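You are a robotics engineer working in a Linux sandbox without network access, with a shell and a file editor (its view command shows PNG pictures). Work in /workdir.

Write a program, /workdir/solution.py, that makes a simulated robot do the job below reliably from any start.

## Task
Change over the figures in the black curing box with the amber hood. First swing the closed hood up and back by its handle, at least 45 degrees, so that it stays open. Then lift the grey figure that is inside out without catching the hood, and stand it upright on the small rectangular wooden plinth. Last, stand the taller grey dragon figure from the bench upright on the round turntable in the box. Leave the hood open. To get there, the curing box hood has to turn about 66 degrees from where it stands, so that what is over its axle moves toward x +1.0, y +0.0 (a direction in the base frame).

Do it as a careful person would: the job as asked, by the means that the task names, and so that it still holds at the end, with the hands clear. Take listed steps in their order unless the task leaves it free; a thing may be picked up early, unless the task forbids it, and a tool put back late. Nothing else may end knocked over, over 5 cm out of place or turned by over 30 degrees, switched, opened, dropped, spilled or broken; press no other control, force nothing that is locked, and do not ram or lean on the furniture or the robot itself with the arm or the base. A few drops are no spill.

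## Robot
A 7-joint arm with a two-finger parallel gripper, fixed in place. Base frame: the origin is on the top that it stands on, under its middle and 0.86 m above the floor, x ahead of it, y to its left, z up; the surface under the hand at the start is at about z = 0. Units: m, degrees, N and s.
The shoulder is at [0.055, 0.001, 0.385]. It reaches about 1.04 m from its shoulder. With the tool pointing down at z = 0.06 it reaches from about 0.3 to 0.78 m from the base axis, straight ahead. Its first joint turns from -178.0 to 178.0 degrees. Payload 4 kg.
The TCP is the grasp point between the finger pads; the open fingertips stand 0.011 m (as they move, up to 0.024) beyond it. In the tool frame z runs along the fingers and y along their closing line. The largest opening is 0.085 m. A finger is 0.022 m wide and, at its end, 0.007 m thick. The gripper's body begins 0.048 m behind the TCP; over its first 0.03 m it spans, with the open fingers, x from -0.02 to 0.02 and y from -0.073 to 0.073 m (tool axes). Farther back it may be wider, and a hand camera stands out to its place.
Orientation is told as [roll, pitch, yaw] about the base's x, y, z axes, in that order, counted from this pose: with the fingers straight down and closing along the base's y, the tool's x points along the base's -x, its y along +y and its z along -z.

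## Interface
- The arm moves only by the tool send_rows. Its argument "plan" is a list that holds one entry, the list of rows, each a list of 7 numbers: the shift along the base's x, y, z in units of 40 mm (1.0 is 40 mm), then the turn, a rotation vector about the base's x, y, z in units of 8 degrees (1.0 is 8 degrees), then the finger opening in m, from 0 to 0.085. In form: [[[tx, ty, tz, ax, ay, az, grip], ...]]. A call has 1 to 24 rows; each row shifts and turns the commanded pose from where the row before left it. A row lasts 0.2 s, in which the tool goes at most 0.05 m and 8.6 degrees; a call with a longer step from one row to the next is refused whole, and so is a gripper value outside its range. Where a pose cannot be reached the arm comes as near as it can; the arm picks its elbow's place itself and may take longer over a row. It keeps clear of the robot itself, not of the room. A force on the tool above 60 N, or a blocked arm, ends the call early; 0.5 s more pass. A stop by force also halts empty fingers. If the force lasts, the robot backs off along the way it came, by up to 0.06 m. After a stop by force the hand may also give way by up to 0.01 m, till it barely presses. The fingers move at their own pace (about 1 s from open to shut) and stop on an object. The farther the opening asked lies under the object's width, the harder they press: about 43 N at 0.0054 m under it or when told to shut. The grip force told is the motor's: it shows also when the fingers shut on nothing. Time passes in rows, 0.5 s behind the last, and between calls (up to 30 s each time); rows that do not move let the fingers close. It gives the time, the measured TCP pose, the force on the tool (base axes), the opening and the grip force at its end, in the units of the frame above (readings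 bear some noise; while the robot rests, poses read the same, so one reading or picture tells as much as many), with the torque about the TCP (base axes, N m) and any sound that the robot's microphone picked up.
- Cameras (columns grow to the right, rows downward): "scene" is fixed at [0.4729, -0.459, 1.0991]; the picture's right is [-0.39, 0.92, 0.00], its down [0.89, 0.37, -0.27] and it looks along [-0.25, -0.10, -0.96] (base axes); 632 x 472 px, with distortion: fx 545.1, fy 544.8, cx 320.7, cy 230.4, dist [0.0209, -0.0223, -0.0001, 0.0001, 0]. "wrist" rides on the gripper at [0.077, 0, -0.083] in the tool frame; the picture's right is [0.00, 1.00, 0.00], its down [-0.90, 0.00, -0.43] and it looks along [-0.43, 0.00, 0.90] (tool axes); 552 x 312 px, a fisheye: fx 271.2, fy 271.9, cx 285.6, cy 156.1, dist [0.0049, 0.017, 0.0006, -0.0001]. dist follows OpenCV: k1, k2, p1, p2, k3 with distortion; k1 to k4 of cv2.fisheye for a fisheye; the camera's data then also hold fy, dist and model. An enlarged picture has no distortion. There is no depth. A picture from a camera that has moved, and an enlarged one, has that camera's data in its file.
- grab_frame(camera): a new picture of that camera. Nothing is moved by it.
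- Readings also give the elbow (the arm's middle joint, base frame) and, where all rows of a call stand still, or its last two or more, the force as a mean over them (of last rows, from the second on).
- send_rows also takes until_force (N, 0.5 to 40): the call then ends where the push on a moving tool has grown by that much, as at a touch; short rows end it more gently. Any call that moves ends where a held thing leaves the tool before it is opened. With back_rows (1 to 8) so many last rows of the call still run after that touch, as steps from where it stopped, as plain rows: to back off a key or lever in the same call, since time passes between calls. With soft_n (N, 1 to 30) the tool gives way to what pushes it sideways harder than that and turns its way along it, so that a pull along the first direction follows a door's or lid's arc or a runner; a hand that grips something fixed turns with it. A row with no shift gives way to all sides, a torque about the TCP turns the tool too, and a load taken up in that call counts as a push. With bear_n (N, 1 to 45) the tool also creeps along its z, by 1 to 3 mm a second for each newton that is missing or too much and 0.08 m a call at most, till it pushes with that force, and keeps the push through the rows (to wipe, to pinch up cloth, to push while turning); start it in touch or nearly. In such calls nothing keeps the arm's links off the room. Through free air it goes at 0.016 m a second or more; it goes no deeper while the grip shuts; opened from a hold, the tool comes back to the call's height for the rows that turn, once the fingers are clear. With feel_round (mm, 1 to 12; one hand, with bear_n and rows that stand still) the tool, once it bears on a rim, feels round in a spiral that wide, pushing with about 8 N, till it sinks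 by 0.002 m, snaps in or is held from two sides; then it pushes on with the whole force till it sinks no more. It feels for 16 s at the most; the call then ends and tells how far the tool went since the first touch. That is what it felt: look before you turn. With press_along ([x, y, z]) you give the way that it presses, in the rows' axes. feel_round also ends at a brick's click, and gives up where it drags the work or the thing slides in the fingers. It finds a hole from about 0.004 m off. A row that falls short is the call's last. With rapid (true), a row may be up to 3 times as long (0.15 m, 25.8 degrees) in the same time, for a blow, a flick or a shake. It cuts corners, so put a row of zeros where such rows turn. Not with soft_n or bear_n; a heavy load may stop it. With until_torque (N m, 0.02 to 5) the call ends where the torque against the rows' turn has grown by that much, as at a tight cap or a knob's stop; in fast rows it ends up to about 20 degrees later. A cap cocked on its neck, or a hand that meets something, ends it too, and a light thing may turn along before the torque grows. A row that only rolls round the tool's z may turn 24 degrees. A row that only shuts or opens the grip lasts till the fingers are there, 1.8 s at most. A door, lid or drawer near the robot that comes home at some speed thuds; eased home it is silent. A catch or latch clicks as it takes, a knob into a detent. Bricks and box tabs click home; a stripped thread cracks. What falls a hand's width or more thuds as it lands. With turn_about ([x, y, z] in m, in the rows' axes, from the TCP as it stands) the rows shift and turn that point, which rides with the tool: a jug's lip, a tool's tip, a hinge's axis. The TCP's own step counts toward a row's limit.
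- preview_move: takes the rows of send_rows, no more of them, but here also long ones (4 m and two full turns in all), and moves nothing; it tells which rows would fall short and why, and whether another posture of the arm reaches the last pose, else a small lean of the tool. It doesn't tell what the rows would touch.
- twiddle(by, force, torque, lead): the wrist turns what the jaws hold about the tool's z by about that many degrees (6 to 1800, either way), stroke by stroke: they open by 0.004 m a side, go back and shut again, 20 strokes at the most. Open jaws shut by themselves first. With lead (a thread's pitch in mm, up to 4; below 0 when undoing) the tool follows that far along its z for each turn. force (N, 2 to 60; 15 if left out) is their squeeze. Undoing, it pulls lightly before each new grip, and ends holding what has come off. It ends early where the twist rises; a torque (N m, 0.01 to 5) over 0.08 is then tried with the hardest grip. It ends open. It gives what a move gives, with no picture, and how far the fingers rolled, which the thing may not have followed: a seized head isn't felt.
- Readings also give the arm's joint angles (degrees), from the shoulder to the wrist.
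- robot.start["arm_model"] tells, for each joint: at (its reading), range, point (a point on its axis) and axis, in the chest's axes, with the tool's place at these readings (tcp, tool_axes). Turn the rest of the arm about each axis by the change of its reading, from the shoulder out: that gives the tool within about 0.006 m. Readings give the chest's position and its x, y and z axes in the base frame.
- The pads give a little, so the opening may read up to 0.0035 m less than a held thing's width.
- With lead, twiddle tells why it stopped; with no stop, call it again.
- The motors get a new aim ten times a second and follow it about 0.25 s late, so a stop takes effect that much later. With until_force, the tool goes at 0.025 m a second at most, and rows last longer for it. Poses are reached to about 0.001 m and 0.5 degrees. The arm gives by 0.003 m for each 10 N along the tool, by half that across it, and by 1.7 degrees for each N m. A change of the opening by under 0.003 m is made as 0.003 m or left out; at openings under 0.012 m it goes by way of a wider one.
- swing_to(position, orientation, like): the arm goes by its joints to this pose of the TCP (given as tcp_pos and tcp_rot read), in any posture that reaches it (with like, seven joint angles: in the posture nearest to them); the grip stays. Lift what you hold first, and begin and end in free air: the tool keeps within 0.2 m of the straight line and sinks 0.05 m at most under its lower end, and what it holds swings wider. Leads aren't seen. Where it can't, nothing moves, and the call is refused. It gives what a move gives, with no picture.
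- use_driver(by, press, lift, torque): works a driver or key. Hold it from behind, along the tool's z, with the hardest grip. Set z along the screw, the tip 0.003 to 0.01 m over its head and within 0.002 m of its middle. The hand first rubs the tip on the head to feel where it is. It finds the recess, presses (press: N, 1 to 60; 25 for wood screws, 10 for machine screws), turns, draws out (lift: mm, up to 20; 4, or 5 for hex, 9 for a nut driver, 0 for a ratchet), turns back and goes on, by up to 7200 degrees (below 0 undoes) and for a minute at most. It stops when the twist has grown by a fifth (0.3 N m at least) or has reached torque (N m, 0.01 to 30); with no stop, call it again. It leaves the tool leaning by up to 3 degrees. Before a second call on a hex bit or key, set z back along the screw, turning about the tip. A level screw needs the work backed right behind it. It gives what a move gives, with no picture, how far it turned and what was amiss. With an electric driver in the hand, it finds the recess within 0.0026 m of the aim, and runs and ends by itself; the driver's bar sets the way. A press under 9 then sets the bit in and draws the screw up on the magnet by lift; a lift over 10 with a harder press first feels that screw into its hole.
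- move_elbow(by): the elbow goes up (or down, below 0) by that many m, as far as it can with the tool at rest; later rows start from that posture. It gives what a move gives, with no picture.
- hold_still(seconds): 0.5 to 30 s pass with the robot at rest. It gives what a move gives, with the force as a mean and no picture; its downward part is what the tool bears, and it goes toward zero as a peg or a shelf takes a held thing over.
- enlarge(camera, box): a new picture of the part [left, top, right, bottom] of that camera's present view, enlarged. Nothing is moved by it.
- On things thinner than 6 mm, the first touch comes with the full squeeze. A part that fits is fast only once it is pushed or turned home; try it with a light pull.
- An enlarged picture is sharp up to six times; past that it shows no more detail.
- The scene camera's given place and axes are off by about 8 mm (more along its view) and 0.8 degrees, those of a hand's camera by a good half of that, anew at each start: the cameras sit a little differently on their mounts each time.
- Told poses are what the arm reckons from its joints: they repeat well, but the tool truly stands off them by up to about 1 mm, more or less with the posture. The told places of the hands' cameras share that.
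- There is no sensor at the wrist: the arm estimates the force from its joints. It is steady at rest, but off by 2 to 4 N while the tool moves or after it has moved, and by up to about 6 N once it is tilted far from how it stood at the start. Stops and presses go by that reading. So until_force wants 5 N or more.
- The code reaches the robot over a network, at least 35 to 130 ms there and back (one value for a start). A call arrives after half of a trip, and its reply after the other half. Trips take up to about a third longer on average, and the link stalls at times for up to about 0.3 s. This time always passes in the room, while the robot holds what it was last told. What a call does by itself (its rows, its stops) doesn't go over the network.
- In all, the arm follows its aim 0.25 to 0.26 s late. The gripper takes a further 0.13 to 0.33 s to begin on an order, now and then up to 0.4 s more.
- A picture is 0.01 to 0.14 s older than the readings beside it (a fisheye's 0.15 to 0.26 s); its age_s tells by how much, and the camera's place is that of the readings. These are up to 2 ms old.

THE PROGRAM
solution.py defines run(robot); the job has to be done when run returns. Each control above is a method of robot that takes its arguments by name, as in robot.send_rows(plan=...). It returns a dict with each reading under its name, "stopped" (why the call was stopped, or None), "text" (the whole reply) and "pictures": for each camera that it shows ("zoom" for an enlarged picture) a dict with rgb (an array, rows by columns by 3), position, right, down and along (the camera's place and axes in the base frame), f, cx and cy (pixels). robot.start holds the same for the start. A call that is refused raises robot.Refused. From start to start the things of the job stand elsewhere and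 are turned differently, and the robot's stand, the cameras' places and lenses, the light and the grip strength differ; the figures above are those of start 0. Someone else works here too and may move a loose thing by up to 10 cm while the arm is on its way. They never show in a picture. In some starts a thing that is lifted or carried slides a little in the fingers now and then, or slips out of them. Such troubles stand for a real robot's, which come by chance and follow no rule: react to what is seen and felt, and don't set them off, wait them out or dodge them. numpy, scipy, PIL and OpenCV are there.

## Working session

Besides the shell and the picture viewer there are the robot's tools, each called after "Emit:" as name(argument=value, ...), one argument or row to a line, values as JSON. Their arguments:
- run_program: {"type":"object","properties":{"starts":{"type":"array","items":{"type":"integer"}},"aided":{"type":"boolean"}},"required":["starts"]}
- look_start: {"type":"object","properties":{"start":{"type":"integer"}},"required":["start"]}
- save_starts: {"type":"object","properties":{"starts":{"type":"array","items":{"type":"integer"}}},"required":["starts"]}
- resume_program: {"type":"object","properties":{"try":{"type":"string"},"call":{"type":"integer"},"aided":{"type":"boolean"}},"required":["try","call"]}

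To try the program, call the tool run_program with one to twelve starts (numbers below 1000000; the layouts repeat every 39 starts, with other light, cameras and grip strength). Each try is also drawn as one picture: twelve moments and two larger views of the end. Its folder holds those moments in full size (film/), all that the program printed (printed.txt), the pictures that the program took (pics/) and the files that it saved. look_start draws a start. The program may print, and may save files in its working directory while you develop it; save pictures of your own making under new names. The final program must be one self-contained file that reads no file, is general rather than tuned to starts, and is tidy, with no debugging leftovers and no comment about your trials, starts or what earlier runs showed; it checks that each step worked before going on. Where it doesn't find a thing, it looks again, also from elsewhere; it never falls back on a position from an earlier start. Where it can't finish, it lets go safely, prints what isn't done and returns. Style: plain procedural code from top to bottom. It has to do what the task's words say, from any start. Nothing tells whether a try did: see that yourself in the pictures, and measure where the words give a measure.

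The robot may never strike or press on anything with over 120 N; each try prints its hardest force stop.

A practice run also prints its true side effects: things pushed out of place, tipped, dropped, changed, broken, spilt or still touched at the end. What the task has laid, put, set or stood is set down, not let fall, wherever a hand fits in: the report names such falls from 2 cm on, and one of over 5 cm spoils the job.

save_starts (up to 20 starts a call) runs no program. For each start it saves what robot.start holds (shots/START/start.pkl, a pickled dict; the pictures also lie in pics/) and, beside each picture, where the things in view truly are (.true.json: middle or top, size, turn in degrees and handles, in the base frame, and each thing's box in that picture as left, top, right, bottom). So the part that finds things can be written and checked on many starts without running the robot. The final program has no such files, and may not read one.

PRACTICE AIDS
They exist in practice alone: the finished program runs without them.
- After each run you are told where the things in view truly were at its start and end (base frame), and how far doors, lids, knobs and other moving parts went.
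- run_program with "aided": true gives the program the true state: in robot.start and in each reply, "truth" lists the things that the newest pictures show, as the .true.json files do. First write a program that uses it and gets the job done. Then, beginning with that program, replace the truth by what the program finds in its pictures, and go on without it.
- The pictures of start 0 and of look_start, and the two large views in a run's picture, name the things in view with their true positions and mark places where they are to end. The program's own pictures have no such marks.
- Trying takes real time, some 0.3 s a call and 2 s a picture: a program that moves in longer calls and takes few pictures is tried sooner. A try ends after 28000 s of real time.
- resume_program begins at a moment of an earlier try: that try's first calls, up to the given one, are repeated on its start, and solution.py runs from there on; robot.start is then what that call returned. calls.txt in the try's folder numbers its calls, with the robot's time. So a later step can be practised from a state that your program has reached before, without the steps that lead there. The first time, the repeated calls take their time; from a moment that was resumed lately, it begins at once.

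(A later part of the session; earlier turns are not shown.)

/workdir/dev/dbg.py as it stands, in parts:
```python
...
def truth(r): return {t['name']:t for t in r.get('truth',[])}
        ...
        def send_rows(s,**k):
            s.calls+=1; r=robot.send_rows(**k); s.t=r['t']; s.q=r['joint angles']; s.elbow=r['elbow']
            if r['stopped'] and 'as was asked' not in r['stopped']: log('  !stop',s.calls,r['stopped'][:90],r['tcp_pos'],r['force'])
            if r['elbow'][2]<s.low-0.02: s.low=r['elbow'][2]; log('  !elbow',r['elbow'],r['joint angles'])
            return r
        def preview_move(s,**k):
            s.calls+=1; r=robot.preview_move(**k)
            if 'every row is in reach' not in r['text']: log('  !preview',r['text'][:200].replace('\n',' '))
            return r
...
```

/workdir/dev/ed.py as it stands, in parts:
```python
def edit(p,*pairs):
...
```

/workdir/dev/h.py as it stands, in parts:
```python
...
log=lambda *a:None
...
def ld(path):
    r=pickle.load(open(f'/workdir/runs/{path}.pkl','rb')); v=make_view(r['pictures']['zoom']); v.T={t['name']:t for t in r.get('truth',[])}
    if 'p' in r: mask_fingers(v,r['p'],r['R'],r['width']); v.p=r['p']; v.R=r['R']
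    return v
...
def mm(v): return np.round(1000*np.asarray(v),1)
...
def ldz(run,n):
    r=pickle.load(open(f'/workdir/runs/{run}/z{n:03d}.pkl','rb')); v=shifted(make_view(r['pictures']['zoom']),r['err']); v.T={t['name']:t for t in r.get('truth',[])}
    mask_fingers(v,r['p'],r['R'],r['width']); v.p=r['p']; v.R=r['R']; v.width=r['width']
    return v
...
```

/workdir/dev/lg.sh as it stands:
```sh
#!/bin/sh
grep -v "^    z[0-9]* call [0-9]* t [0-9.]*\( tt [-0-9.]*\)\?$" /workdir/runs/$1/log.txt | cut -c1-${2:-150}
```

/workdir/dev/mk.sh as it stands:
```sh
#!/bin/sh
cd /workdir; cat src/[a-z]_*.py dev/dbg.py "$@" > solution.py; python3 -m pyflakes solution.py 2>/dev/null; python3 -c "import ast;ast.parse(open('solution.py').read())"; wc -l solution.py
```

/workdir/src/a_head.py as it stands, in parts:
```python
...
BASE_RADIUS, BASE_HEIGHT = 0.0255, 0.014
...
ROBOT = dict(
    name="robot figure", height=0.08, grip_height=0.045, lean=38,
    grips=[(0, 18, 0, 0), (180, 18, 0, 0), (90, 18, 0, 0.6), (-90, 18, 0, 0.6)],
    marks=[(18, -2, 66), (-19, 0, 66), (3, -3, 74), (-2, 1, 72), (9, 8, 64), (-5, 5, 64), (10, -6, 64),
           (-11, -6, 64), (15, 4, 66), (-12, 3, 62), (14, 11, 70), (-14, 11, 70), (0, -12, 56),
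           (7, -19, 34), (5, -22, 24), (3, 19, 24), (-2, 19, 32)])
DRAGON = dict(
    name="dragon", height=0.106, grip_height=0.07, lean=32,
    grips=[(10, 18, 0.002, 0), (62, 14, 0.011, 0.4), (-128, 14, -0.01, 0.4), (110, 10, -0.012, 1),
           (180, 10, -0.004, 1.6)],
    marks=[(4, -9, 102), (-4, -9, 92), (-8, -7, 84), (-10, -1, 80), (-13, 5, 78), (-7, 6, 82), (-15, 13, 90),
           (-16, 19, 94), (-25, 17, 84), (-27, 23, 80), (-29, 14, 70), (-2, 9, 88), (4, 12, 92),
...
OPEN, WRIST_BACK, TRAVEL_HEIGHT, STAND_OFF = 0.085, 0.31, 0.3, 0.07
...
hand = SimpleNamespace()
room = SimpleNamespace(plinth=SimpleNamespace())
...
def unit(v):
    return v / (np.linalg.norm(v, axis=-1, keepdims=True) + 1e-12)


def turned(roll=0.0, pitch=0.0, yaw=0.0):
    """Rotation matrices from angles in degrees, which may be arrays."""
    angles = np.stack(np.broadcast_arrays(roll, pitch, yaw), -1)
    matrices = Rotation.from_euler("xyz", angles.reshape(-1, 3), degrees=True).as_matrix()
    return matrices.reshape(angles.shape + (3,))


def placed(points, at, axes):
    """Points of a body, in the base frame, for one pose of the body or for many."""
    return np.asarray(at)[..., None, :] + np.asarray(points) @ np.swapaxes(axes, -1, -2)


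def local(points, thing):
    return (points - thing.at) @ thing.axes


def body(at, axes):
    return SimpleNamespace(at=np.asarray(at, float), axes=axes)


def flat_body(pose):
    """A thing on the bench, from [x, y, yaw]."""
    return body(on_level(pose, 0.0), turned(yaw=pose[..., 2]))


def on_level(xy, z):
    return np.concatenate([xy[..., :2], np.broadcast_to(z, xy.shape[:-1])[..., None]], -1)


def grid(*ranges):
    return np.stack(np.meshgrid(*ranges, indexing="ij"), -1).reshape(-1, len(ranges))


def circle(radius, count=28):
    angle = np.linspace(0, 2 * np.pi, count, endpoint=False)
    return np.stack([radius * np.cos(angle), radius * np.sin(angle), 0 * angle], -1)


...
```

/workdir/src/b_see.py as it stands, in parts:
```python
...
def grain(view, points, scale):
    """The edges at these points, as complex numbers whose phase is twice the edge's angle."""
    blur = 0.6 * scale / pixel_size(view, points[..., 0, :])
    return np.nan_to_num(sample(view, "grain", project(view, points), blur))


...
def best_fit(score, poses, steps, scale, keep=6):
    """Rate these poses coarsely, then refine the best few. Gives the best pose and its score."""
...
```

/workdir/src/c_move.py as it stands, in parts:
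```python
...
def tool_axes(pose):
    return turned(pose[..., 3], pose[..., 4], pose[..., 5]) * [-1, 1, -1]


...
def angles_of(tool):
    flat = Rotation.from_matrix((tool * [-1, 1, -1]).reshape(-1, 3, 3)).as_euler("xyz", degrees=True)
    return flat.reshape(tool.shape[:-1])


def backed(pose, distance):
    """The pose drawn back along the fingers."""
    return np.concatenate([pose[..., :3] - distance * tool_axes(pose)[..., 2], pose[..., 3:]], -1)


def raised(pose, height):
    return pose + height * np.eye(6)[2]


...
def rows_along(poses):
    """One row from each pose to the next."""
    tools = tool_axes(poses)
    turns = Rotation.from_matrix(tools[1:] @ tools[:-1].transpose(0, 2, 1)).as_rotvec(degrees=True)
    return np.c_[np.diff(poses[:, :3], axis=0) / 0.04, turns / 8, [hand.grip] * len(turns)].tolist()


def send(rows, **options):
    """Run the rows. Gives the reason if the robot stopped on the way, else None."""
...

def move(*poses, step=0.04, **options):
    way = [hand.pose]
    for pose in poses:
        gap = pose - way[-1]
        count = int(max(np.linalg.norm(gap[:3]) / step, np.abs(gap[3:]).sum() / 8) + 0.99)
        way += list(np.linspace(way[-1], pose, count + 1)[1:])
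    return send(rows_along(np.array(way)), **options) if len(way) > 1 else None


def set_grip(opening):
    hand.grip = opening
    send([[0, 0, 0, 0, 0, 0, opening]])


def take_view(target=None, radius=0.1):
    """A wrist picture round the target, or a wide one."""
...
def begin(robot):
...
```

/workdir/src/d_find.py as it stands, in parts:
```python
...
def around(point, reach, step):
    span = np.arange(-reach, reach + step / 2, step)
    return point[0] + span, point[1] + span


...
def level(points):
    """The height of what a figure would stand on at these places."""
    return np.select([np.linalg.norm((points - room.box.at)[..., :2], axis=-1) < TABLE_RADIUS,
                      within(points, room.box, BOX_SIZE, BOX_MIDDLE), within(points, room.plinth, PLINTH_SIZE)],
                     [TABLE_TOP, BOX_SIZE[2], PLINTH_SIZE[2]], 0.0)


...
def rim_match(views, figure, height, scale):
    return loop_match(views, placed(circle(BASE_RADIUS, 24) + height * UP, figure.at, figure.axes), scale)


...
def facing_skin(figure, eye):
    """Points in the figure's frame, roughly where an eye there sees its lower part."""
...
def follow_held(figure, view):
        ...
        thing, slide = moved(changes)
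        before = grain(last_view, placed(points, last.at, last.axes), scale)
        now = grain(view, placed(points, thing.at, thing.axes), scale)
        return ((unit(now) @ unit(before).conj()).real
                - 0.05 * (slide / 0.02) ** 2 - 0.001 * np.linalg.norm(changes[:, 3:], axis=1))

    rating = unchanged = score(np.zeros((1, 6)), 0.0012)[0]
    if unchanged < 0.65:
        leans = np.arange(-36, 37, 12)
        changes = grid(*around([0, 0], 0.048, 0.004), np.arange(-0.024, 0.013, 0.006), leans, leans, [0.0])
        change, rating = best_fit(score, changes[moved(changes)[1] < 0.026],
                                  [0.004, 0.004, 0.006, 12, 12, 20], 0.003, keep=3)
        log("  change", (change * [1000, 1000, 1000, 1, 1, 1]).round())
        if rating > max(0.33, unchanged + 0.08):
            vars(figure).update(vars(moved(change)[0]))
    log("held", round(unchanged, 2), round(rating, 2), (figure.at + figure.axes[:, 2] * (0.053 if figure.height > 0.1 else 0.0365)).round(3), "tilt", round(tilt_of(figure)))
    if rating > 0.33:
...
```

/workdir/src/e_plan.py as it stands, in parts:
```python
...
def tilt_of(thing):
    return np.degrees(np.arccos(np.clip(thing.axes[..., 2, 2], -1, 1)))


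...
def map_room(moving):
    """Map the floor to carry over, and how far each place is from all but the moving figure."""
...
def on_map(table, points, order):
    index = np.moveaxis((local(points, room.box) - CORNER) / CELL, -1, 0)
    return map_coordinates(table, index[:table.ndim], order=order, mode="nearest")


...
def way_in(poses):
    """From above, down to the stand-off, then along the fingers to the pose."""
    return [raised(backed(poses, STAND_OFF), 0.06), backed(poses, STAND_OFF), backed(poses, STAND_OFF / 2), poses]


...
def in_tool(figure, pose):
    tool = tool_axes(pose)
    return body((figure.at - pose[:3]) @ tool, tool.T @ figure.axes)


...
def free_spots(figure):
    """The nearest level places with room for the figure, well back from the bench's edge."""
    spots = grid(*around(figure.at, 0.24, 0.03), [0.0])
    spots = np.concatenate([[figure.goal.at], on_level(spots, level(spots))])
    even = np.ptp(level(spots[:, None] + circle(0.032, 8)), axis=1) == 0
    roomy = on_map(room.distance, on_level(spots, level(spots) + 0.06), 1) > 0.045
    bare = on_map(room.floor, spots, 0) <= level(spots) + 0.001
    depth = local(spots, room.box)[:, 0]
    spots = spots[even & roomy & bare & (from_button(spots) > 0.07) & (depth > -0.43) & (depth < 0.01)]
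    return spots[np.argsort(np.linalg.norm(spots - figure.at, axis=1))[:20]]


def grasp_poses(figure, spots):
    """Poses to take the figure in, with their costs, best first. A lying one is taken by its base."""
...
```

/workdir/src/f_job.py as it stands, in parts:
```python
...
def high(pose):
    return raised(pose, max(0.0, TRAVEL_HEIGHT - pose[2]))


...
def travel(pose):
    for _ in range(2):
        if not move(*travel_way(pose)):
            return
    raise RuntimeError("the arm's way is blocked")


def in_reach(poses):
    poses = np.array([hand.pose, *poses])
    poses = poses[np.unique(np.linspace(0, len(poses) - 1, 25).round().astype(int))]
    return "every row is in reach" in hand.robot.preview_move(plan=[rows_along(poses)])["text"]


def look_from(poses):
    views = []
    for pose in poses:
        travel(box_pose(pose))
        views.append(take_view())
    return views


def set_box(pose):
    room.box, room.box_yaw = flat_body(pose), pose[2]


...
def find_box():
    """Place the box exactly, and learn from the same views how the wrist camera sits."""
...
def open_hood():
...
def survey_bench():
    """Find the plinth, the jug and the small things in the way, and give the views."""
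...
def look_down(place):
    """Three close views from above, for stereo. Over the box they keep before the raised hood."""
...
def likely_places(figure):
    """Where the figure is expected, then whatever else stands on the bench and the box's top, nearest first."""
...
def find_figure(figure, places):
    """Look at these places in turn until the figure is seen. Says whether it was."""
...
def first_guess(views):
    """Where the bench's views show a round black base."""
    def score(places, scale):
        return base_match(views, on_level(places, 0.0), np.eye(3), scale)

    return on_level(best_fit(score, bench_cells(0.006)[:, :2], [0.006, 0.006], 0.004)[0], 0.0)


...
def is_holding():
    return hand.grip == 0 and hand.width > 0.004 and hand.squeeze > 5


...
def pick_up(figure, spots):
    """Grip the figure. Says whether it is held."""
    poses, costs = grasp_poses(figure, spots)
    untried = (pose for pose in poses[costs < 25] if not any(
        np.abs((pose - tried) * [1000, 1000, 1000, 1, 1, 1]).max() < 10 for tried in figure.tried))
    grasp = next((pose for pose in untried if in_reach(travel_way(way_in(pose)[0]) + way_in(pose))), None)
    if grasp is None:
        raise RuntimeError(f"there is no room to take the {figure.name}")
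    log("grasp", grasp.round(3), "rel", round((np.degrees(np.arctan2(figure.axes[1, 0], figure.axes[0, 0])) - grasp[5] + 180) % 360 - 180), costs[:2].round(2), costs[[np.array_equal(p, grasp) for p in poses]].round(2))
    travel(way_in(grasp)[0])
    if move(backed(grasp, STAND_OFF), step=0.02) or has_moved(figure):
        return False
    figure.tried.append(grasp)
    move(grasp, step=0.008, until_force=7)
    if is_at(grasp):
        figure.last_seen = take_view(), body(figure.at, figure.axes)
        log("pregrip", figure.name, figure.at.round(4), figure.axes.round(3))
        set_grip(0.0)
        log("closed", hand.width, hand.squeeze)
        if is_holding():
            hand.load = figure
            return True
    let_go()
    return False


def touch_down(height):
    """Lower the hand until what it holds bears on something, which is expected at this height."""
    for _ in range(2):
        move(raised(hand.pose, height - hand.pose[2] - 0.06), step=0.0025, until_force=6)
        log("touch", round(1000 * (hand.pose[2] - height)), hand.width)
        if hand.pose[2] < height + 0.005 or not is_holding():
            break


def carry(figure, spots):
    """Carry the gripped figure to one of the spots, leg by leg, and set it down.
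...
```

View /workdir/dev/v.png

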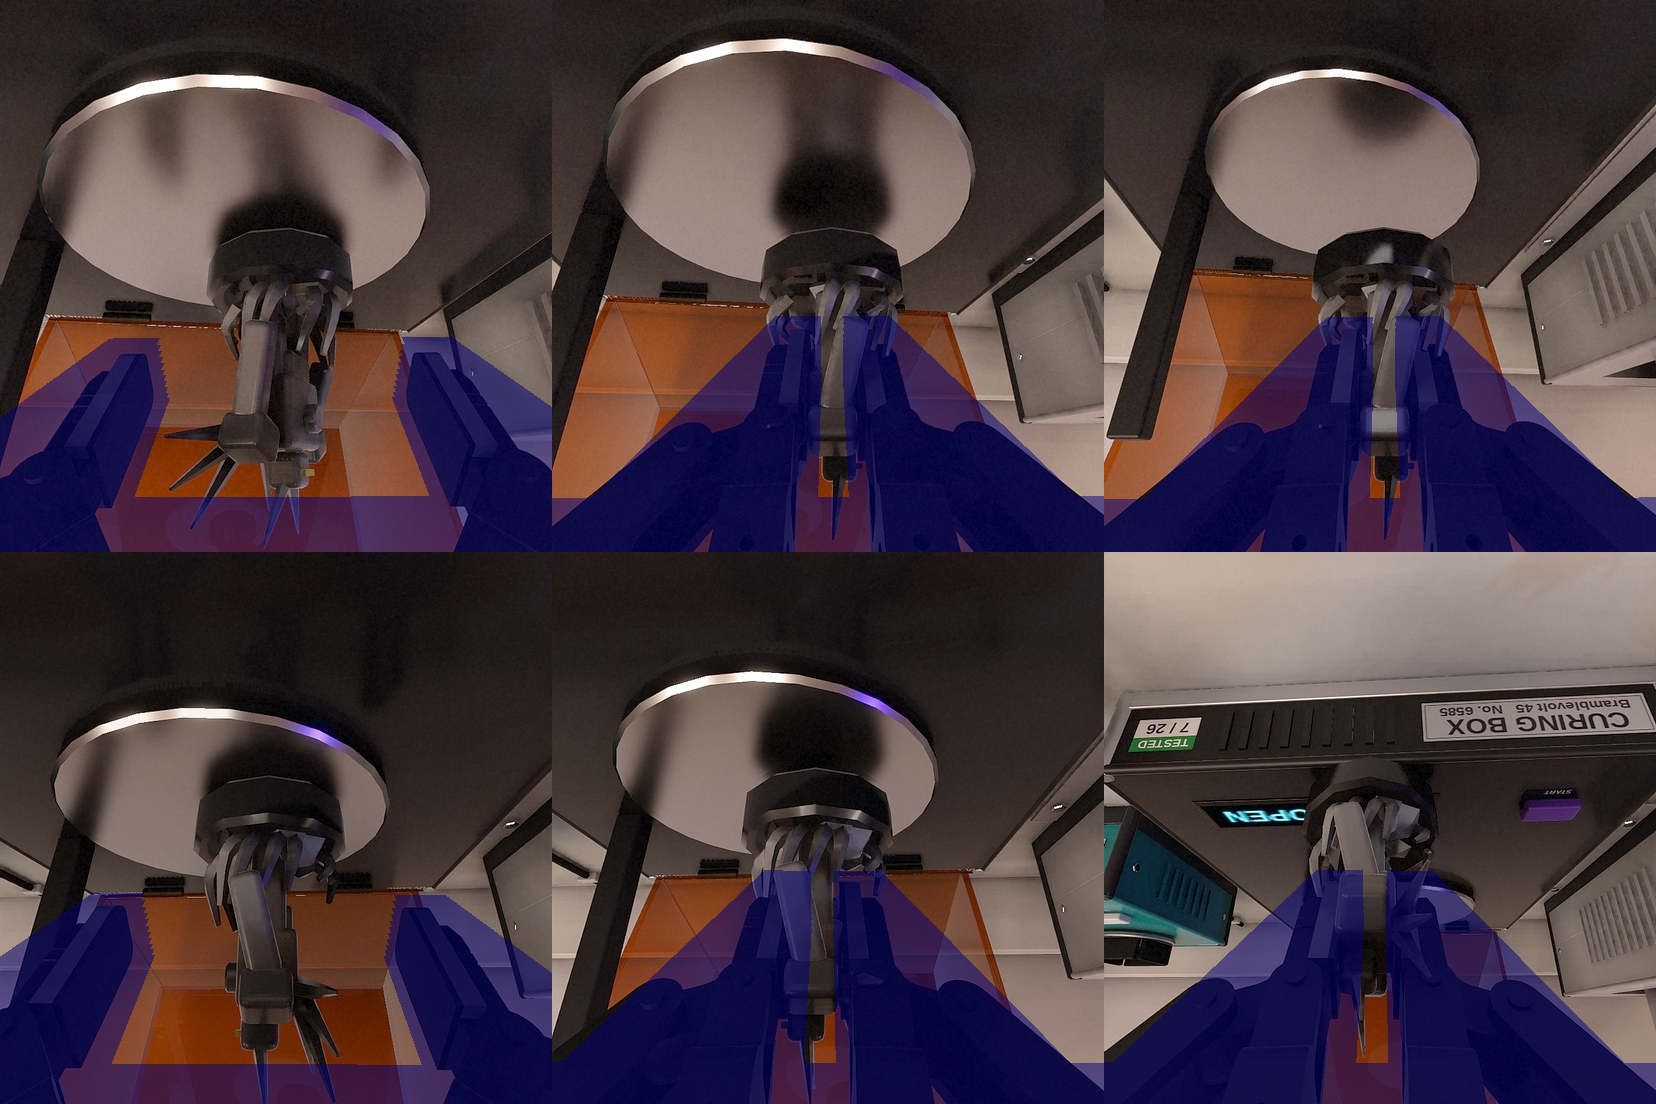

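```bash
cd /workdir/dev
cat > held_data.py <<'EOF'
from h import *
import re
def nums(l): return [float(x) for x in re.findall(r'-?\d+\.\d+',l)]
def cases(pats=('016*','019*'),old=True):
    out=[]
    for run in (['017_start3']+[f'018_start{s}' for s in (22,34,10,13,16,11)])*old:
        for l in open(f'/workdir/runs/{run}/log.txt'):
            m=re.match(r'EXP (\S+) (\S+) .* z (\d+) ',l)
            if m:
                n=int(m[3]); h=float(m[2])
                if h<0.065: continue
                ns=[n+1]+([n+2] if 'shake [0.0, 0.0, 0.0, 0.0, 0.0, 0.0]' not in l else [])
                out.append((run,n,ns,'raw dragon casting',h,None))
    for run in sorted(sum([glob.glob('/workdir/runs/'+p) for p in pats],[])):
        L=open(run+'/log.txt').read().split('\n'); run=run.split('/')[-1]
        for i,l in enumerate(L):
            if l.startswith('pregrip'):
                n=int(L[i-1].split()[0][1:]); name='raw dragon casting' if 'dragon' in l else 'raw robot casting'
                v=nums(l); ns=[]
                for j in range(i+1,len(L)):
                    if L[j].startswith('    z') and L[j+1].startswith('at '): ns.append(int(L[j].split()[0][1:]))
                    elif L[j].startswith('    z'): break
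                out.append((run,n,ns,name,(0.078 if run<'017' else 0.07) if 'dragon' in l else 0.045,body(v[:3],np.reshape(v[3:],(3,3)))))
    return out
def set_room(run):
    L=open(f'/workdir/runs/{run}/log.txt').read().split('\n')
    b=[l for l in L if l.startswith('box')]; set_box(np.array(nums(b[0])[:3]) if b else np.array([2.,2,0]))
    p=[l for l in L if l.startswith('plinth')]; vars(room.plinth).update(vars(flat_body(np.array(nums(p[0])[:2]+[0] if p else [3.,3,0]))))
    hand.shoulder=np.array([0.055,0,0.385])
def load(c):
    run,n,ns,name,h,b=c; set_room(run)
    ref=ldz(run,n); t=ref.T[name]
    if b is None: b=body(np.r_[t['centre'][:2],t['foot_top_z'][0]],turned(yaw=t['yaw']))
    F=SimpleNamespace(**{**(DRAGON if 'dragon' in name else ROBOT),'grip_height':h},at=b.at,axes=b.axes)
    vs=[]
    for k in ns:
        v=ldz(run,k); v.n=k
        if v.width>0.004 and name in v.T: v.t=v.T[name]; vs.append(v)
    return F,ref,vs
EOF
cat > t24.py <<'EOF'
from held_data import *
import h,sys
C=cases(); k=int(sys.argv[1]); L=[]
h.log=lambda *a:L.append(a)
if len(sys.argv)>2: exec(open(sys.argv[2]).read(),vars(h))
nold=sum(c[5] is None for c in C); E=[]
for c in (C[2:nold:4]+C[nold:])[k::2]:
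    F,ref,vs=load(c); F.last_seen=ref,body(F.at,F.axes); F.width=0.085
    cen=np.array([0,0,0.053 if F.name=='dragon' else 0.0365])
    held=body((F.at-ref.p)@ref.R,ref.R.T@F.axes); s=f'{c[0][1:3]}_{c[0][9:]} {F.name[0]} '; worst=0
    for v in vs[:6]:
        F.at,F.axes=v.p+v.R@held.at,v.R@held.axes; hand.pose=np.r_[v.p,angles_of(v.R)]; hand.width=v.width; t0=time.time()
        ok=h.follow_held(F,v); held=in_tool(F,hand.pose); e=mm(F.at+F.axes@cen-v.t['centre']); E.append([np.linalg.norm(e),abs(tilt_of(F)-v.t['tilt'])]); worst=max(worst,E[-1][0]/6,E[-1][1]/6,2*(not ok))
        s+=f"|{v.n} {L[-1][1]:.2f} {L[-1][2]:.2f} e{e.round().astype(int).tolist()} t{int(tilt_of(F))}/{v.t['tilt']} {'' if ok else 'LOST'}".replace(', ',' ').replace(' 0.',' .')
    if worst>1: print(s,flush=True)
print('n',len(E),'mean',np.mean(E,0).round(2),'p90',np.percentile(E,90,axis=0).round(1),'max',np.max(E,0).round(1))
EOF
cat > /tmp/fa.py <<'EOF'
def follow_held(figure, view):
    last_view, last = figure.last_seen
    skin = facing_skin(figure, local(last_view.at, last))
    pinched, closing = local(hand.pose[:3], figure), tool_axes(hand.pose)[:, 1]
    ground = level(figure.at)

    def moved(changes):
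        axes = turned(changes[..., 3], changes[..., 4]) @ figure.axes @ turned(yaw=changes[..., 5])
        return body(figure.at + changes[..., :3], axes)

    def doubt(changes):
        thing = moved(changes)
        slide = thing.at + thing.axes @ pinched - hand.pose[:3]
        wrench = np.linalg.norm(thing.axes @ (closing @ figure.axes) - closing, axis=-1)
        sunk = np.maximum(ground - 0.003 - thing.at[:, 2], 0)
        return (0.05 * (np.linalg.norm(slide, axis=-1) / 0.02) ** 2 + 0.03 * (slide @ closing / 0.01) ** 2 + 0.3 * wrench + (sunk / 0.01) ** 2
                + 0.0005 * np.linalg.norm(changes[:, 3:], axis=1))

    def score(changes, scale):
        points = skin[::7 if len(changes) > 4000 else 3 if len(changes) > 1 else 1]
        thing = moved(changes)
        before = grain(last_view, placed(points, last.at, last.axes), scale)
        now = grain(view, placed(points, thing.at, thing.axes), scale)
        return (unit(now) @ unit(before).conj()).real - doubt(changes)

    rating = unchanged = score(np.zeros((1, 6)), 0.0012)[0]
    if unchanged < 0.65:
        leans = np.arange(-36, 37, 9)
        changes = grid(*around([0, 0], 0.048, 0.004), np.arange(-0.024, 0.013, 0.004), leans, leans, [0.0])
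        change, rating = best_fit(score, changes[doubt(changes) < 0.2],
                                  [0.004, 0.004, 0.004, 9, 9, 20], 0.003, keep=4)
        if rating > max(0.33, unchanged + 0.08):
            vars(figure).update(vars(moved(change)))
    log("held", round(unchanged, 2), round(rating, 2))
    if rating > 0.33:
        figure.last_seen = view, body(figure.at, figure.axes)
    return rating > 0.33
EOF
time (python3 t24.py 0 > /tmp/o0 & python3 t24.py 1 > /tmp/o1; wait); cat /tmp/o0 /tmp/o1; time (python3 t24.py 0 /tmp/fa.py > /tmp/o0 & python3 t24.py 1 /tmp/fa.py > /tmp/o1; wait); cat /tmp/o0 /tmp/o1
```

```text
16_33 d |51 .01 .52 e[1 1 -2] t13/6 |52 .16 .56 e[-6 8 2] t17/10 
16_5 r |21 .66 .66 e[-6 0 0] t0/0 |22 .53 .54 e[-6 2 1] t0/0 |23 .51 .59 e[-6 2 1] t2/3 |24 .60 .63 e[-5 4 -1] t15/14 |25 .63 .66 e[-5 3 2] t19/21 |26 .53 .61 e[-3 2 -1] t26/21 
19_33 d |51 .27 .52 e[0 1 1] t1/1 |52 .88 .88 e[0 1 1] t1/2 |53 .87 .87 e[0 0 2] t1/2 |54 .90 .90 e[0 0 2] t1/2 |55 .05 .56 e[1 -5 4] t10/10 |56 .76 .76 e[-3 -4 4] t0/7 
n 55 mean [2.7  1.34] p90 [6.  3.4] max [9.7 7.6]
17_3 d |56 .32 .59 e[-3 0 -2] t7/1 |57 .96 .96 e[-3 0 -2] t7/1 
16_5 d |41 .10 .76 e[-1 0 0] t6/6 |42 .87 .87 e[-2 0 -1] t6/6 |43 .04 .28 e[-2 -8 12] t2/27 LOST|44 .01 .39 e[11 -18 8] t20/38 
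19_1 r |22 .31 .75 e[1 -1 0] t0/0 |23 -0.09 .44 e[9 0 3] t15/20 |24 .82 .82 e[9 -1 1] t1/4 |25 .94 .94 e[9 -1 1] t1/4 
19_2 r |22 .38 .60 e[5 0 -4] t10/0 |23 .63 .70 e[5 0 -3] t5/5 |24 .74 .74 e[5 1 -4] t1/9 |25 .85 .85 e[5 2 -4] t1/9 
n 49 mean [4.13 3.02] p90 [6.8 6.8] max [22.8 24.1]
16_33 d |51 .01 .44 e[2 1 -2] t9/6 |52 .15 .49 e[-4 5 1] t13/10 
19_33 d |51 .27 .51 e[0 2 2] t1/1 |52 .88 .88 e[0 2 2] t1/2 |53 .86 .86 e[-1 1 2] t1/2 |54 .90 .90 e[-1 1 2] t1/2 |55 .04 .47 e[3 -6 5] t7/10 |56 .75 .75 e[-1 -6 5] t3/7 
n 55 mean [2.75 1.25] p90 [5.1 3.2] max [8.4 3.9]
18_16 d |14 -0.03 .28 e[-2 -16 -6] t0/20 LOST|15 -0.04 .26 e[-2 -16 -6] t0/20 LOST
16_33 d |66 .10 .65 e[-4 4 2] t6/2 |67 .72 .72 e[-4 4 3] t0/6 |68 .71 .71 e[-3 4 3] t0/6 
16_5 d |41 .10 .72 e[-1 0 0] t6/6 |42 .87 .87 e[-2 0 -1] t6/6 |43 .05 .19 e[-2 -8 12] t2/27 LOST|44 .00 .34 e[9 -18 9] t19/38 
19_1 r |22 .31 .75 e[1 -1 -1] t0/0 |23 -0.08 .45 e[5 0 5] t13/20 |24 .82 .82 e[7 0 4] t3/4 |25 .95 .95 e[6 -1 4] t3/4 
19_2 r |22 .38 .58 e[11 -2 -6] t4/0 |23 .69 .69 e[11 -2 -6] t0/5 |24 .77 .77 e[10 -1 -7] t4/9 |25 .84 .84 e[11 0 -7] t4/9 
n 49 mean [5.16 3.8 ] p90 [12.7  6.1] max [22.3 24.2]
real	1m12.879s
user	2m18.457s
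sys	0m2.517s

real	1m56.194s
user	3m37.991s
sys	0m6.380s
```

```bash
cd /workdir/dev; python3 - <<'EOF'
s=open('/tmp/fa.py').read()
s=s.replace("        return (unit(now) @ unit(before).conj()).real - doubt(changes)",
"""        rims = 0 if len(changes) > 4000 else sum(rim_match([view], thing, z, scale) for z in (0.0, BASE_HEIGHT - 0.001))
        return (unit(now) @ unit(before).conj()).real - doubt(changes) + W * (rims - 0.4)""")
s=s.replace("0.3 * wrench","0.15 * wrench").replace("0.03 * (slide @","0.015 * (slide @").replace("np.arange(-36, 37, 9)","np.arange(-36, 37, 12)").replace("0.004, 9, 9, 20]","0.004, 12, 12, 20]")
for w in (0.0,0.4): open(f'/tmp/fb{w}.py','w').write(f'W={w}\n'+s)
EOF
for w in 0.0 0.4; do python3 t24.py 0 /tmp/fb$w.py > /tmp/o0 & python3 t24.py 1 /tmp/fb$w.py > /tmp/o1; wait; echo W $w; cat /tmp/o0 /tmp/o1; done
```

```text
W 0.0
16_33 d |51 .01 .48 e[1 1 -2] t13/6 |52 .16 .52 e[-5 7 1] t16/10 
19_33 d |51 .27 .52 e[0 2 2] t2/1 |52 .88 .88 e[0 2 2] t2/2 |53 .87 .87 e[0 2 3] t2/2 |54 .90 .90 e[-1 2 2] t2/2 |55 .04 .49 e[1 -5 3] t11/10 |56 .77 .77 e[-3 -4 3] t0/7 
n 55 mean [2.65 1.39] p90 [5.1 4.1] max [8.4 7.3]
18_16 d |14 -0.03 .33 e[-2 -16 -6] t0/20 LOST|15 -0.04 .33 e[-2 -16 -6] t0/20 LOST
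16_5 d |41 .10 .74 e[-1 0 0] t6/6 |42 .87 .87 e[-2 0 -1] t6/6 |43 .05 .24 e[-3 -8 12] t2/27 LOST|44 .00 .37 e[11 -18 7] t19/38 
19_1 r |22 .31 .75 e[1 -1 -1] t1/0 |23 -0.09 .45 e[4 1 6] t14/20 |24 .81 .81 e[5 0 5] t2/4 |25 .94 .94 e[5 0 5] t2/4 
19_2 r |22 .38 .59 e[11 -2 -6] t1/0 |23 .67 .67 e[10 -2 -7] t3/5 |24 .77 .77 e[10 -1 -8] t7/9 |25 .84 .84 e[10 -1 -7] t7/9 
n 49 mean [4.96 3.57] p90 [12.9  5.8] max [22.4 24.6]
W 0.4
16_33 r |21 -0.02 .39 e[5 2 0] t3/0 |22 .64 .71 e[5 2 0] t3/0 |23 .54 .64 e[6 -6 2] t22/25 |24 .84 .84 e[6 -6 1] t22/25 |25 .87 .87 e[6 -6 2] t23/27 
16_33 d |51 -0.19 .48 e[0 2 -2] t15/6 |52 .04 .63 e[-7 7 1] t18/10 
n 55 mean [3.19 2.27] p90 [5.7 4.2] max [9.6 9.8]
18_16 d |14 -0.21 .32 e[-2 -16 -6] t0/20 LOST|15 -0.22 .32 e[-2 -16 -6] t0/20 LOST
16_5 d |41 -0.08 .91 e[-2 1 0] t7/6 |42 1.09 1.09 e[-2 1 0] t7/6 |43 -0.08 .33 e[-4 -8 13] t1/27 LOST|44 -0.17 .28 e[18 -8 7] t1/38 LOST
16_9 r |21 .44 .54 e[-2 0 4] t11/0 |22 .54 .65 e[-2 1 4] t10/3 |23 .74 .74 e[-3 1 4] t10/3 |24 .80 .80 e[-2 0 5] t3/9 
19_1 r |22 .17 .72 e[3 -1 -1] t2/0 |23 -0.34 .45 e[1 0 7] t22/20 |24 .82 .82 e[3 -1 7] t6/4 |25 .92 .92 e[2 -1 7] t6/4 
19_2 r |22 .22 .61 e[8 -2 -4] t0/0 |23 .56 .66 e[6 -2 -4] t6/5 |24 .83 .83 e[6 -1 -4] t10/9 |25 .84 .84 e[6 -1 -4] t10/9 
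19_5 d |39 .11 .71 e[1 5 2] t6/0 |40 .10 .80 e[1 7 2] t5/6 |41 .70 .70 e[4 5 2] t5/5 
n 49 mean [5.35 4.43] p90 [8.  8.1] max [20.4 36.4]
```

```bash
cd /workdir; sed -n 68,76p runs/019_start1/calls.txt; cat > solution.py <<'EOF'
import numpy as np
def run(robot):
    p=np.array(robot.start['tcp_pos']); c=np.array([0.465,-0.64,p[2]])
    for k in range(4):
        r=robot.send_rows(plan=[[[0,0,0,0,0,-0.25,0]]*8],turn_about=(c-p).tolist()); p=np.array(r['tcp_pos'])
        r=robot.send_rows(plan=[[[0,0,0,0,0,0,0.085]]])
        r=robot.send_rows(plan=[[[0,0,0,0,0,0.5,0.085]]*4],turn_about=(c-p).tolist()); p=np.array(r['tcp_pos'])
        if k<3: r=robot.send_rows(plan=[[[0,0,0,0,0,0,0.0]]])
        if k<3: break
    for k in range(3):
        r=robot.send_rows(plan=[[[0,0,0,0,0,0,0.085]]])
        r=robot.send_rows(plan=[[[-0.5,0,0.6,0,0,0,0.085]]*3])
        break
EOF
cat > solution.py <<'EOF'
import numpy as np
def run(robot):
    p=np.array(robot.start['tcp_pos']); c=np.array([0.465,-0.64,p[2]])
    r=robot.send_rows(plan=[[[0,0,0,0,0,-0.25,0]]*22],turn_about=(c-p).tolist())
    r=robot.send_rows(plan=[[[0,0,0,0,0,0,0.085]]])
    r=robot.send_rows(plan=[[[-0.35,0.35,0.6,0,0,0,0.085]]*5])
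EOF
```

```text
68 94.3 s enlarge
69 97.8 s send_rows
70 98.8 s send_rows
71 98.9 s enlarge
72 100.8 s send_rows
73 101.8 s send_rows
74 102.8 s send_rows
75 102.9 s enlarge
76 105.9 s preview_move
```

Emit:
resume_program(
  try="019_start1",
  call=72,
)

```text
start 1: the program ran to its end; ended at 109 s after 3 calls; force stops 0; side effects: none; picture: runs/020_start1/film.png
truly, at the start (base frame, m): curing box hood middle [0.464, -0.64, 0.125], turned to -0.0 degrees (shut 0.0, open 85.0); statue plinth middle [0.061, -0.551, 0.013], turned -75.0 degrees; raw dragon casting middle [0.185, -0.478, 0.053], turned -42.0 degrees; resin casting manual middle [0.533, -0.014, 0.455], turned -90.0 degrees; turntable manual middle [0.54, 0.004, 0.455], turned -90.0 degrees; bright paint pot middle [0.652, -0.32, 0.583], turned -115.0 degrees; drum tuning manual middle [0.537, 0.022, 0.455], turned -90.0 degrees; bright paint pot middle [0.652, -0.363, 0.583], turned -78.0 degrees; bright paint pot middle [0.652, -0.406, 0.583], turned -91.0 degrees; patch wiring manual middle [0.542, 0.04, 0.455], turned -90.0 degrees; ultrasonic bath time knob middle [0.39, -0.31, 0.109], turned to 0.0 degrees (shut 0.0, open 60.0); room acoustics manual middle [0.532, 0.058, 0.455], turned -90.0 degrees; bright paint pot middle [0.652, -0.449, 0.583], turned -104.0 degrees; ultrasonic bath start button middle [0.392, -0.365, 0.103], slid to -0.0 (shut 0.0, open 0.002); mic placement manual middle [0.532, 0.076, 0.455], turned -90.0 degrees; bright paint pot middle [0.652, -0.492, 0.583], turned -67.0 degrees
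truly, at the end (base frame, m): curing box hood middle [0.603, -0.64, 0.158], turned to 70.9 degrees (shut 0.0, open 85.0); raw robot casting middle [0.467, -0.622, 0.085], turned -44.0 degrees; statue plinth middle [0.061, -0.551, 0.013], turned -75.0 degrees; raw dragon casting middle [0.185, -0.478, 0.053], turned -42.0 degrees; curing box turntable top top [0.465, -0.64, 0.048], turned -127.0 degrees; curing box start button middle [0.32, -0.57, 0.043], slid to -0.0 (shut 0.0, open 0.002); curing box turntable middle [0.465, -0.64, 0.045], turned to 36.5 degrees (shut 0.0, open 360.0); cleaning tank middle [0.52, -0.37, 0.118], turned 0.0 degrees; ultrasonic bath time knob middle [0.39, -0.31, 0.109], turned to 0.0 degrees (shut 0.0, open 60.0); paint mixer shake button middle [0.415, -0.83, 0.063], slid to -0.0 (shut 0.0, open 0.002); bright paint pot middle [0.245, -0.77, 0.023], turned 0.0 degrees; paint mixer spinning cup middle [0.485, -0.86, 0.069], turned to 0.0 degrees (shut 0.0, open 360.0); bright paint pot middle [0.245, -0.82, 0.023], turned 0.0 degrees; water jug middle [0.145, -0.33, 0.073], turned -90.0 degrees; bright paint pot middle [0.245, -0.87, 0.023], turned 0.0 degrees
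truly, parts that move: curing box hood turns from 0 (shut) to 85 (open) degrees: -0 at the start, -0 to 72.7 on the way, 70.9 at the end; ultrasonic bath time knob turns from 0 (shut) to 60 (open) degrees: 0 at the start, 0 to 0 on the way, 0 at the end; ultrasonic bath start button slides from 0 (shut) to 2 (open) mm: -0 at the start, -0 to -0 on the way, -0 at the end; curing box start button slides from 0 (shut) to 2 (open) mm: -0 at the start, -0 to -0 on the way, -0 at the end; paint mixer shake button slides from 0 (shut) to 2 (open) mm: -0 at the start, -0 to -0 on the way, -0 at the end; badge press lever turns from 0 (shut) to 35 (open) degrees: -0 at the start, -0 to -0 on the way, -0 at the end; paint mixer spinning cup turns from 0 (shut) to 360 (open) degrees: 0 at the start, 0 to 0 on the way, 0 at the end; badge press ram slides from 0 (shut) to 87 (open) mm: -0 at the start, -0 to -0 on the way, -0 at the end
```

```bash
cd /workdir/dev; cat > /tmp/e.py <<'EOF'
import sys; sys.path.insert(0,'/workdir/dev')
from ed import edit
edit('c_move.py',
(("def move(*poses","def set_grip"),'''def small_steps(poses, step):
    """The way from the hand's pose through these poses, in steps that one row can make."""
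    way = [hand.pose]
    for pose in poses:
        gap = pose - way[-1]
        count = int(max(np.linalg.norm(gap[:3]) / step, np.abs(gap[3:]).sum() / 8) + 0.99)
        way += list(np.linspace(way[-1], pose, count + 1)[1:])
    return np.array(way)


def move(*poses, step=0.04, **options):
    way = small_steps(poses, step)
    return send(rows_along(way), **options) if len(way) > 1 else None


def in_reach(poses):
    way = small_steps(poses, 0.02)
    way = way[np.linspace(0, len(way) - 1, 25).round().astype(int)]
    return len(way) < 2 or "every row is in reach" in hand.robot.preview_move(plan=[rows_along(way)])["text"]


'''.replace("len(way) < 2 or ","")))
edit('f_job.py',(("def in_reach","def look_from"),""),
("""        if is_holding():
            hand.load = figure
            return True
""","""        if is_holding() and follow_held(figure, take_view(), lifted=False):
            hand.load = figure
            return True
"""),
("follow_held(figure, view)\n","follow_held(figure, view, lifted=True)\n"),
("""        move(raised(hand.pose, height - hand.pose[2] - 0.06), step=0.0025, until_force=6)""",
 """        move(raised(hand.pose, level(hand.pose[:3]) + 0.01 - hand.pose[2]), step=0.0025, until_force=6)"""))
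edit('e_plan.py',("(depth < 0.01)","(depth < 0.025)"))
edit('d_find.py',(("def follow_held",None),'''def follow_held(figure, view, lifted):
    """Correct the gripped figure's pose by matching its edges with those in the last view of it.

    Closing jaws shift and spin it on the ground; once lifted, it slides and swings between them.
    Says whether the figure was recognised.
    """
    last_view, last = figure.last_seen
    skin = facing_skin(figure, local(last_view.at, last))
    pinched, closing = local(hand.pose[:3], figure), tool_axes(hand.pose)[:, 1]

    def moved(changes):
        axes = turned(changes[..., 3], changes[..., 4]) @ figure.axes @ turned(yaw=changes[..., 5])
        return body(figure.at + changes[..., :3], axes)

    def doubt(changes):
        thing = moved(changes)
        slide = thing.at + thing.axes @ pinched - hand.pose[:3]
        twist = np.linalg.norm(thing.axes @ (closing @ figure.axes) - closing, axis=-1)
        sunk = np.maximum(level(figure.at) - 0.003 - thing.at[:, 2], 0)
        odd = 0.1 * twist if lifted else np.abs(changes) @ [0, 0, 12, 0.002, 0.002, 0]
        return odd + (slide ** 2).sum(1) / 0.09 ** 2 + (sunk / 0.01) ** 2 + 0.0005 * np.abs(changes[:, 3:]).sum(1)

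    def score(changes, scale):
        points = skin[::7 if len(changes) > 4000 else 3 if len(changes) > 1 else 1]
        thing = moved(changes)
        before = grain(last_view, placed(points, last.at, last.axes), scale)
        now = grain(view, placed(points, thing.at, thing.axes), scale)
        return (unit(now) @ unit(before).conj()).real - doubt(changes)

    rating = unchanged = score(np.zeros((1, 6)), 0.0012)[0]
    if unchanged < 0.65:
        leans = np.arange(-36, 37, 12)
        changes = grid(*around([0, 0], 0.048, 0.004), np.arange(-0.024, 0.013, 0.006), leans, leans, [0.0])
        change, rating = best_fit(score, changes[doubt(changes) < 0.17], [0.004, 0.004, 0.006, 12, 12, 20], 0.003)
        log("  change", (change * [1000, 1000, 1000, 1, 1, 1]).round())
        if rating > max(0.3, unchanged + 0.05):
            vars(figure).update(vars(moved(change)))
    log("held", round(unchanged, 2), round(rating, 2), (figure.at + figure.axes[:, 2] * (0.053 if figure.height > 0.1 else 0.0365)).round(3), "tilt", round(tilt_of(figure)))
    if rating > 0.3:
        figure.last_seen = view, body(figure.at, figure.axes)
    return rating > 0.3
'''))
EOF
python3 /tmp/e.py; sed -i 's/h.follow_held(F,v)/h.follow_held(F,v,True)/' t24.py; python3 - <<'EOF'
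import sys; sys.path.insert(0,'/workdir/dev')
from h import *
v=ld('013_start3/ld0'); print(v.T['raw dragon casting']); print(v.T.keys())
EOF
cat g1.py; python3 t24.py 0  > /tmp/o0 & python3 t24.py 1 > /tmp/o1; wait; cat /tmp/o0 /tmp/o1
```

```text
{'name': 'raw dragon casting', 'centre': [0.159, -0.623, 0.023], 'size': [0.059, 0.052, 0.106], 'yaw': 64.0, 'tilt': 94, 'foot_top_z': [-0.01, 0.057]}
dict_keys(['curing box hood', 'raw robot casting', 'statue plinth', 'raw dragon casting', 'curing box turntable top', 'curing box start button', 'sponge', 'bright paint pot', 'water jug', 'ultrasonic bath start button', 'curing box turntable', 'paint mixer shake button', 'ultrasonic bath time knob'])

# ---- grasp experiment
NAME='raw dragon casting'
def wrap(a): return (a+180)%360-180
def tr(pic=False):
    if pic: take_view(); return truth(hand.robot.last).get(NAME)
    return truth(hand.robot.grab_frame(camera='wrist')).get(NAME)
def rel_state(t):
    az=hand.pose[5]; d=turned(yaw=-az)@(np.array(t['centre'])-hand.pose[:3])
    return np.r_[np.round(1000*d),round(wrap(t['yaw']-az)),t['tilt'],round(1000*hand.width,1)]
def experiment(rel,h,lean,dx,dy,nxt,spot,t):
    for attempt in range(5):
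        if t is None or t['tilt']>20: log('FELL',t); return None
        want=-10+wrap(t['yaw']-rel+10); az=float(np.clip(want,-55,35)); real=az==want
        hh,ll,ox,oy=(h,lean,dx,dy) if real else (0.078,32,0,0)
        grip=np.r_[t['centre'][:2],hh]+turned(yaw=t['yaw'])@[ox/1000,oy/1000,0]
        g=backed(pose_of(grip,[0,-ll,az]),0.005)
        hand.grip=OPEN
        move(backed(g,0.07)); move(g,step=0.015)
        t0=tr(real); n0=hand.robot.n; s0=rel_state(t0); touched=t0['centre']!=t['centre']
        set_grip(0.0); w0=hand.width
        stops=[move(raised(g,0.014),step=0.007)]
        t1=tr(real); s1=rel_state(t1); s2=s1
        if real and t1['tilt']<25 and hand.width>0.004:
            up=raised(g,0.012); E=np.eye(6)
            stops.append(move(up+0.025*E[0],up+20*E[5],up+0.025*E[1],up,step=0.025))
            t1=tr(True); s2=rel_state(t1)
        if real: log('EXP',rel,h,lean,dx,dy,'z',n0,'TOUCH' if touched else '','w0',round(w0*1000,1),'lift',(s1-np.r_[s0[:5],0]).round(1),'shake',(s2-np.r_[s1[:5],0]).round(1),'STOP' if any(stops) else '')
        if t1['tilt']<25 and hand.width>0.004:
            az2=float(np.clip(az+wrap((nxt if real else rel)-10-t1['yaw']),-55,35))
            e=backed(pose_of(np.r_[spot,hh+0.012]+turned(yaw=az2-az)@np.r_[grip[:2]-t1['centre'][:2],0],[0,-ll,az2]),0.005)
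            move(e)
        else: move(raised(g,0.005),step=0.01)
        move(raised(hand.pose,-0.03),step=0.005,until_force=6)
        set_grip(OPEN); move(backed(hand.pose,0.07),step=0.02)
        t=tr()
        if real: return t
def _run(robot):
    begin(robot)
    move(pose_of([0.05,-0.58,0.3],[0,-15,-10]))
    t=tr(); spot=np.array(t['centre'][:2])
    rels=RELS[min(RELS,key=lambda y:abs(wrap(y-t['yaw'])))]
    EXPS=[(rel,h,32,0,0) for rel in rels for h in (0.078,0.069,0.06,0.054)]
    for k,e in enumerate(EXPS):
        t=experiment(*e,EXPS[min(k+1,len(EXPS)-1)][0],spot,t)
        if t is None: return
16_33 r |21 .10 .50 e[4 5 -1] t4/0 |22 .66 .66 e[4 5 -2] t4/0 |23 .53 .65 e[7 -2 0] t26/25 |24 .78 .78 e[7 -2 0] t26/25 |25 .83 .83 e[7 -2 0] t27/27 
16_5 r |21 .66 .66 e[-6 0 0] t0/0 |22 .53 .59 e[-6 2 0] t2/0 |23 .47 .66 e[-8 3 2] t3/3 |24 .56 .63 e[-6 4 -1] t20/14 |25 .64 .70 e[-6 4 2] t16/21 |26 .54 .66 e[-4 3 -1] t29/21 
19_33 d |51 .27 .55 e[-1 2 2] t1/1 |52 .87 .87 e[-1 2 2] t1/2 |53 .86 .86 e[-1 1 3] t1/2 |54 .89 .89 e[-2 2 2] t1/2 |55 .03 .49 e[3 -7 6] t8/10 |56 .74 .74 e[-2 -7 6] t2/7 
n 55 mean [3.48 1.63] p90 [7.5 4.5] max [10.1  8.9]
18_16 d |14 -0.03 .45 e[4 1 -6] t15/20 |15 .97 .97 e[3 2 -6] t15/20 
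16_33 r |35 .52 .66 e[2 3 3] t6/0 |36 .73 .73 e[2 4 2] t8/7 |37 .72 .72 e[1 3 3] t12/13 |38 .89 .89 e[1 2 3] t21/22 
16_5 d |41 .10 .73 e[-1 1 0] t7/6 |42 .88 .88 e[-1 1 0] t7/6 |43 .05 .31 e[6 8 7] t13/27 |44 -0.03 .36 e[7 10 4] t30/38 
19_1 r |22 .31 .77 e[1 -1 -1] t1/0 |23 -0.09 .53 e[7 -2 3] t18/20 |24 .83 .83 e[8 -2 1] t2/4 |25 .94 .94 e[7 -2 2] t2/4 
n 49 mean [3.48 2.55] p90 [7.1 4.7] max [13.3 13.2]
```

```bash
cd /workdir/dev; cat > g2.py <<'EOF'

# ---- topple experiment
def topple(figure,name,k):
    find_figure(figure,likely_places(figure)); map_room(figure)
    cand=placed([(-0.31,0.08,0),(-0.31,-0.05,0),(-0.4,0.1,0),(-0.25,0.17,0),(-0.4,0.0,0),(-0.25,0.0,0)],room.box.at,room.box.axes)
    gap=on_map(room.distance,on_level(cand,0.1),1).clip(0,0.09)-on_map(room.floor,cand,0)
    spot=cand[[gap.argmax()]]
    for _ in range(3):
        if pick_up(figure,spot): break
        find_figure(figure,likely_places(figure))
    carry(figure,spot)
    find_figure(figure,likely_places(figure)); map_room(figure)
    poses,costs=grasp_poses(figure,figure.at[None]); g=poses[0]
    travel(way_in(g)[0]); move(backed(g,STAND_OFF),g,step=0.015); set_grip(0.0)
    held=in_tool(figure,g); e=g.copy(); e[4]+=68; e[3]+=k
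    rim=placed(circle(BASE_RADIUS),held.at,held.axes); e[2]=0.006-(rim@tool_axes(e).T)[:,2].min(); e[2]=max(e[2],0.04)
    move(raised(g,0.02),raised(e,0.015),e); set_grip(OPEN); move(backed(hand.pose,0.07)); move(high(hand.pose))
    t=truth(hand.robot.grab_frame(camera='scene')).get(name) or truth(hand.robot.grab_frame(camera='wrist')).get(name)
    c=np.array(t['centre']) if t else spot[0]
    for off in ([0,0,0],[0.025,-0.02,0]):
        n=hand.robot.n; look_down(c+off); log('LIE',name,n+1,(c+off).round(3),t)
    figure.at=c*[1,1,0]
def _run(robot):
    begin(robot); find_box(); open_hood(); views=survey_bench()
    rf = SimpleNamespace(**ROBOT, at=room.box.at, axes=np.eye(3), goal=room.plinth, tried=[])
    dragon = SimpleNamespace(**DRAGON, at=first_guess(views), axes=np.eye(3), goal=room.box, tried=[])
    room.figures=[rf,dragon]; k=int(1000*dragon.at[0])%5*8-16
    try:
        topple(rf,'raw robot casting',k); topple(dragon,'raw dragon casting',-k)
    except RuntimeError as e: log('ERR',e)
    survey_bench()
EOF
./mk.sh dev/g2.py
```

```text
1218 solution.py
```

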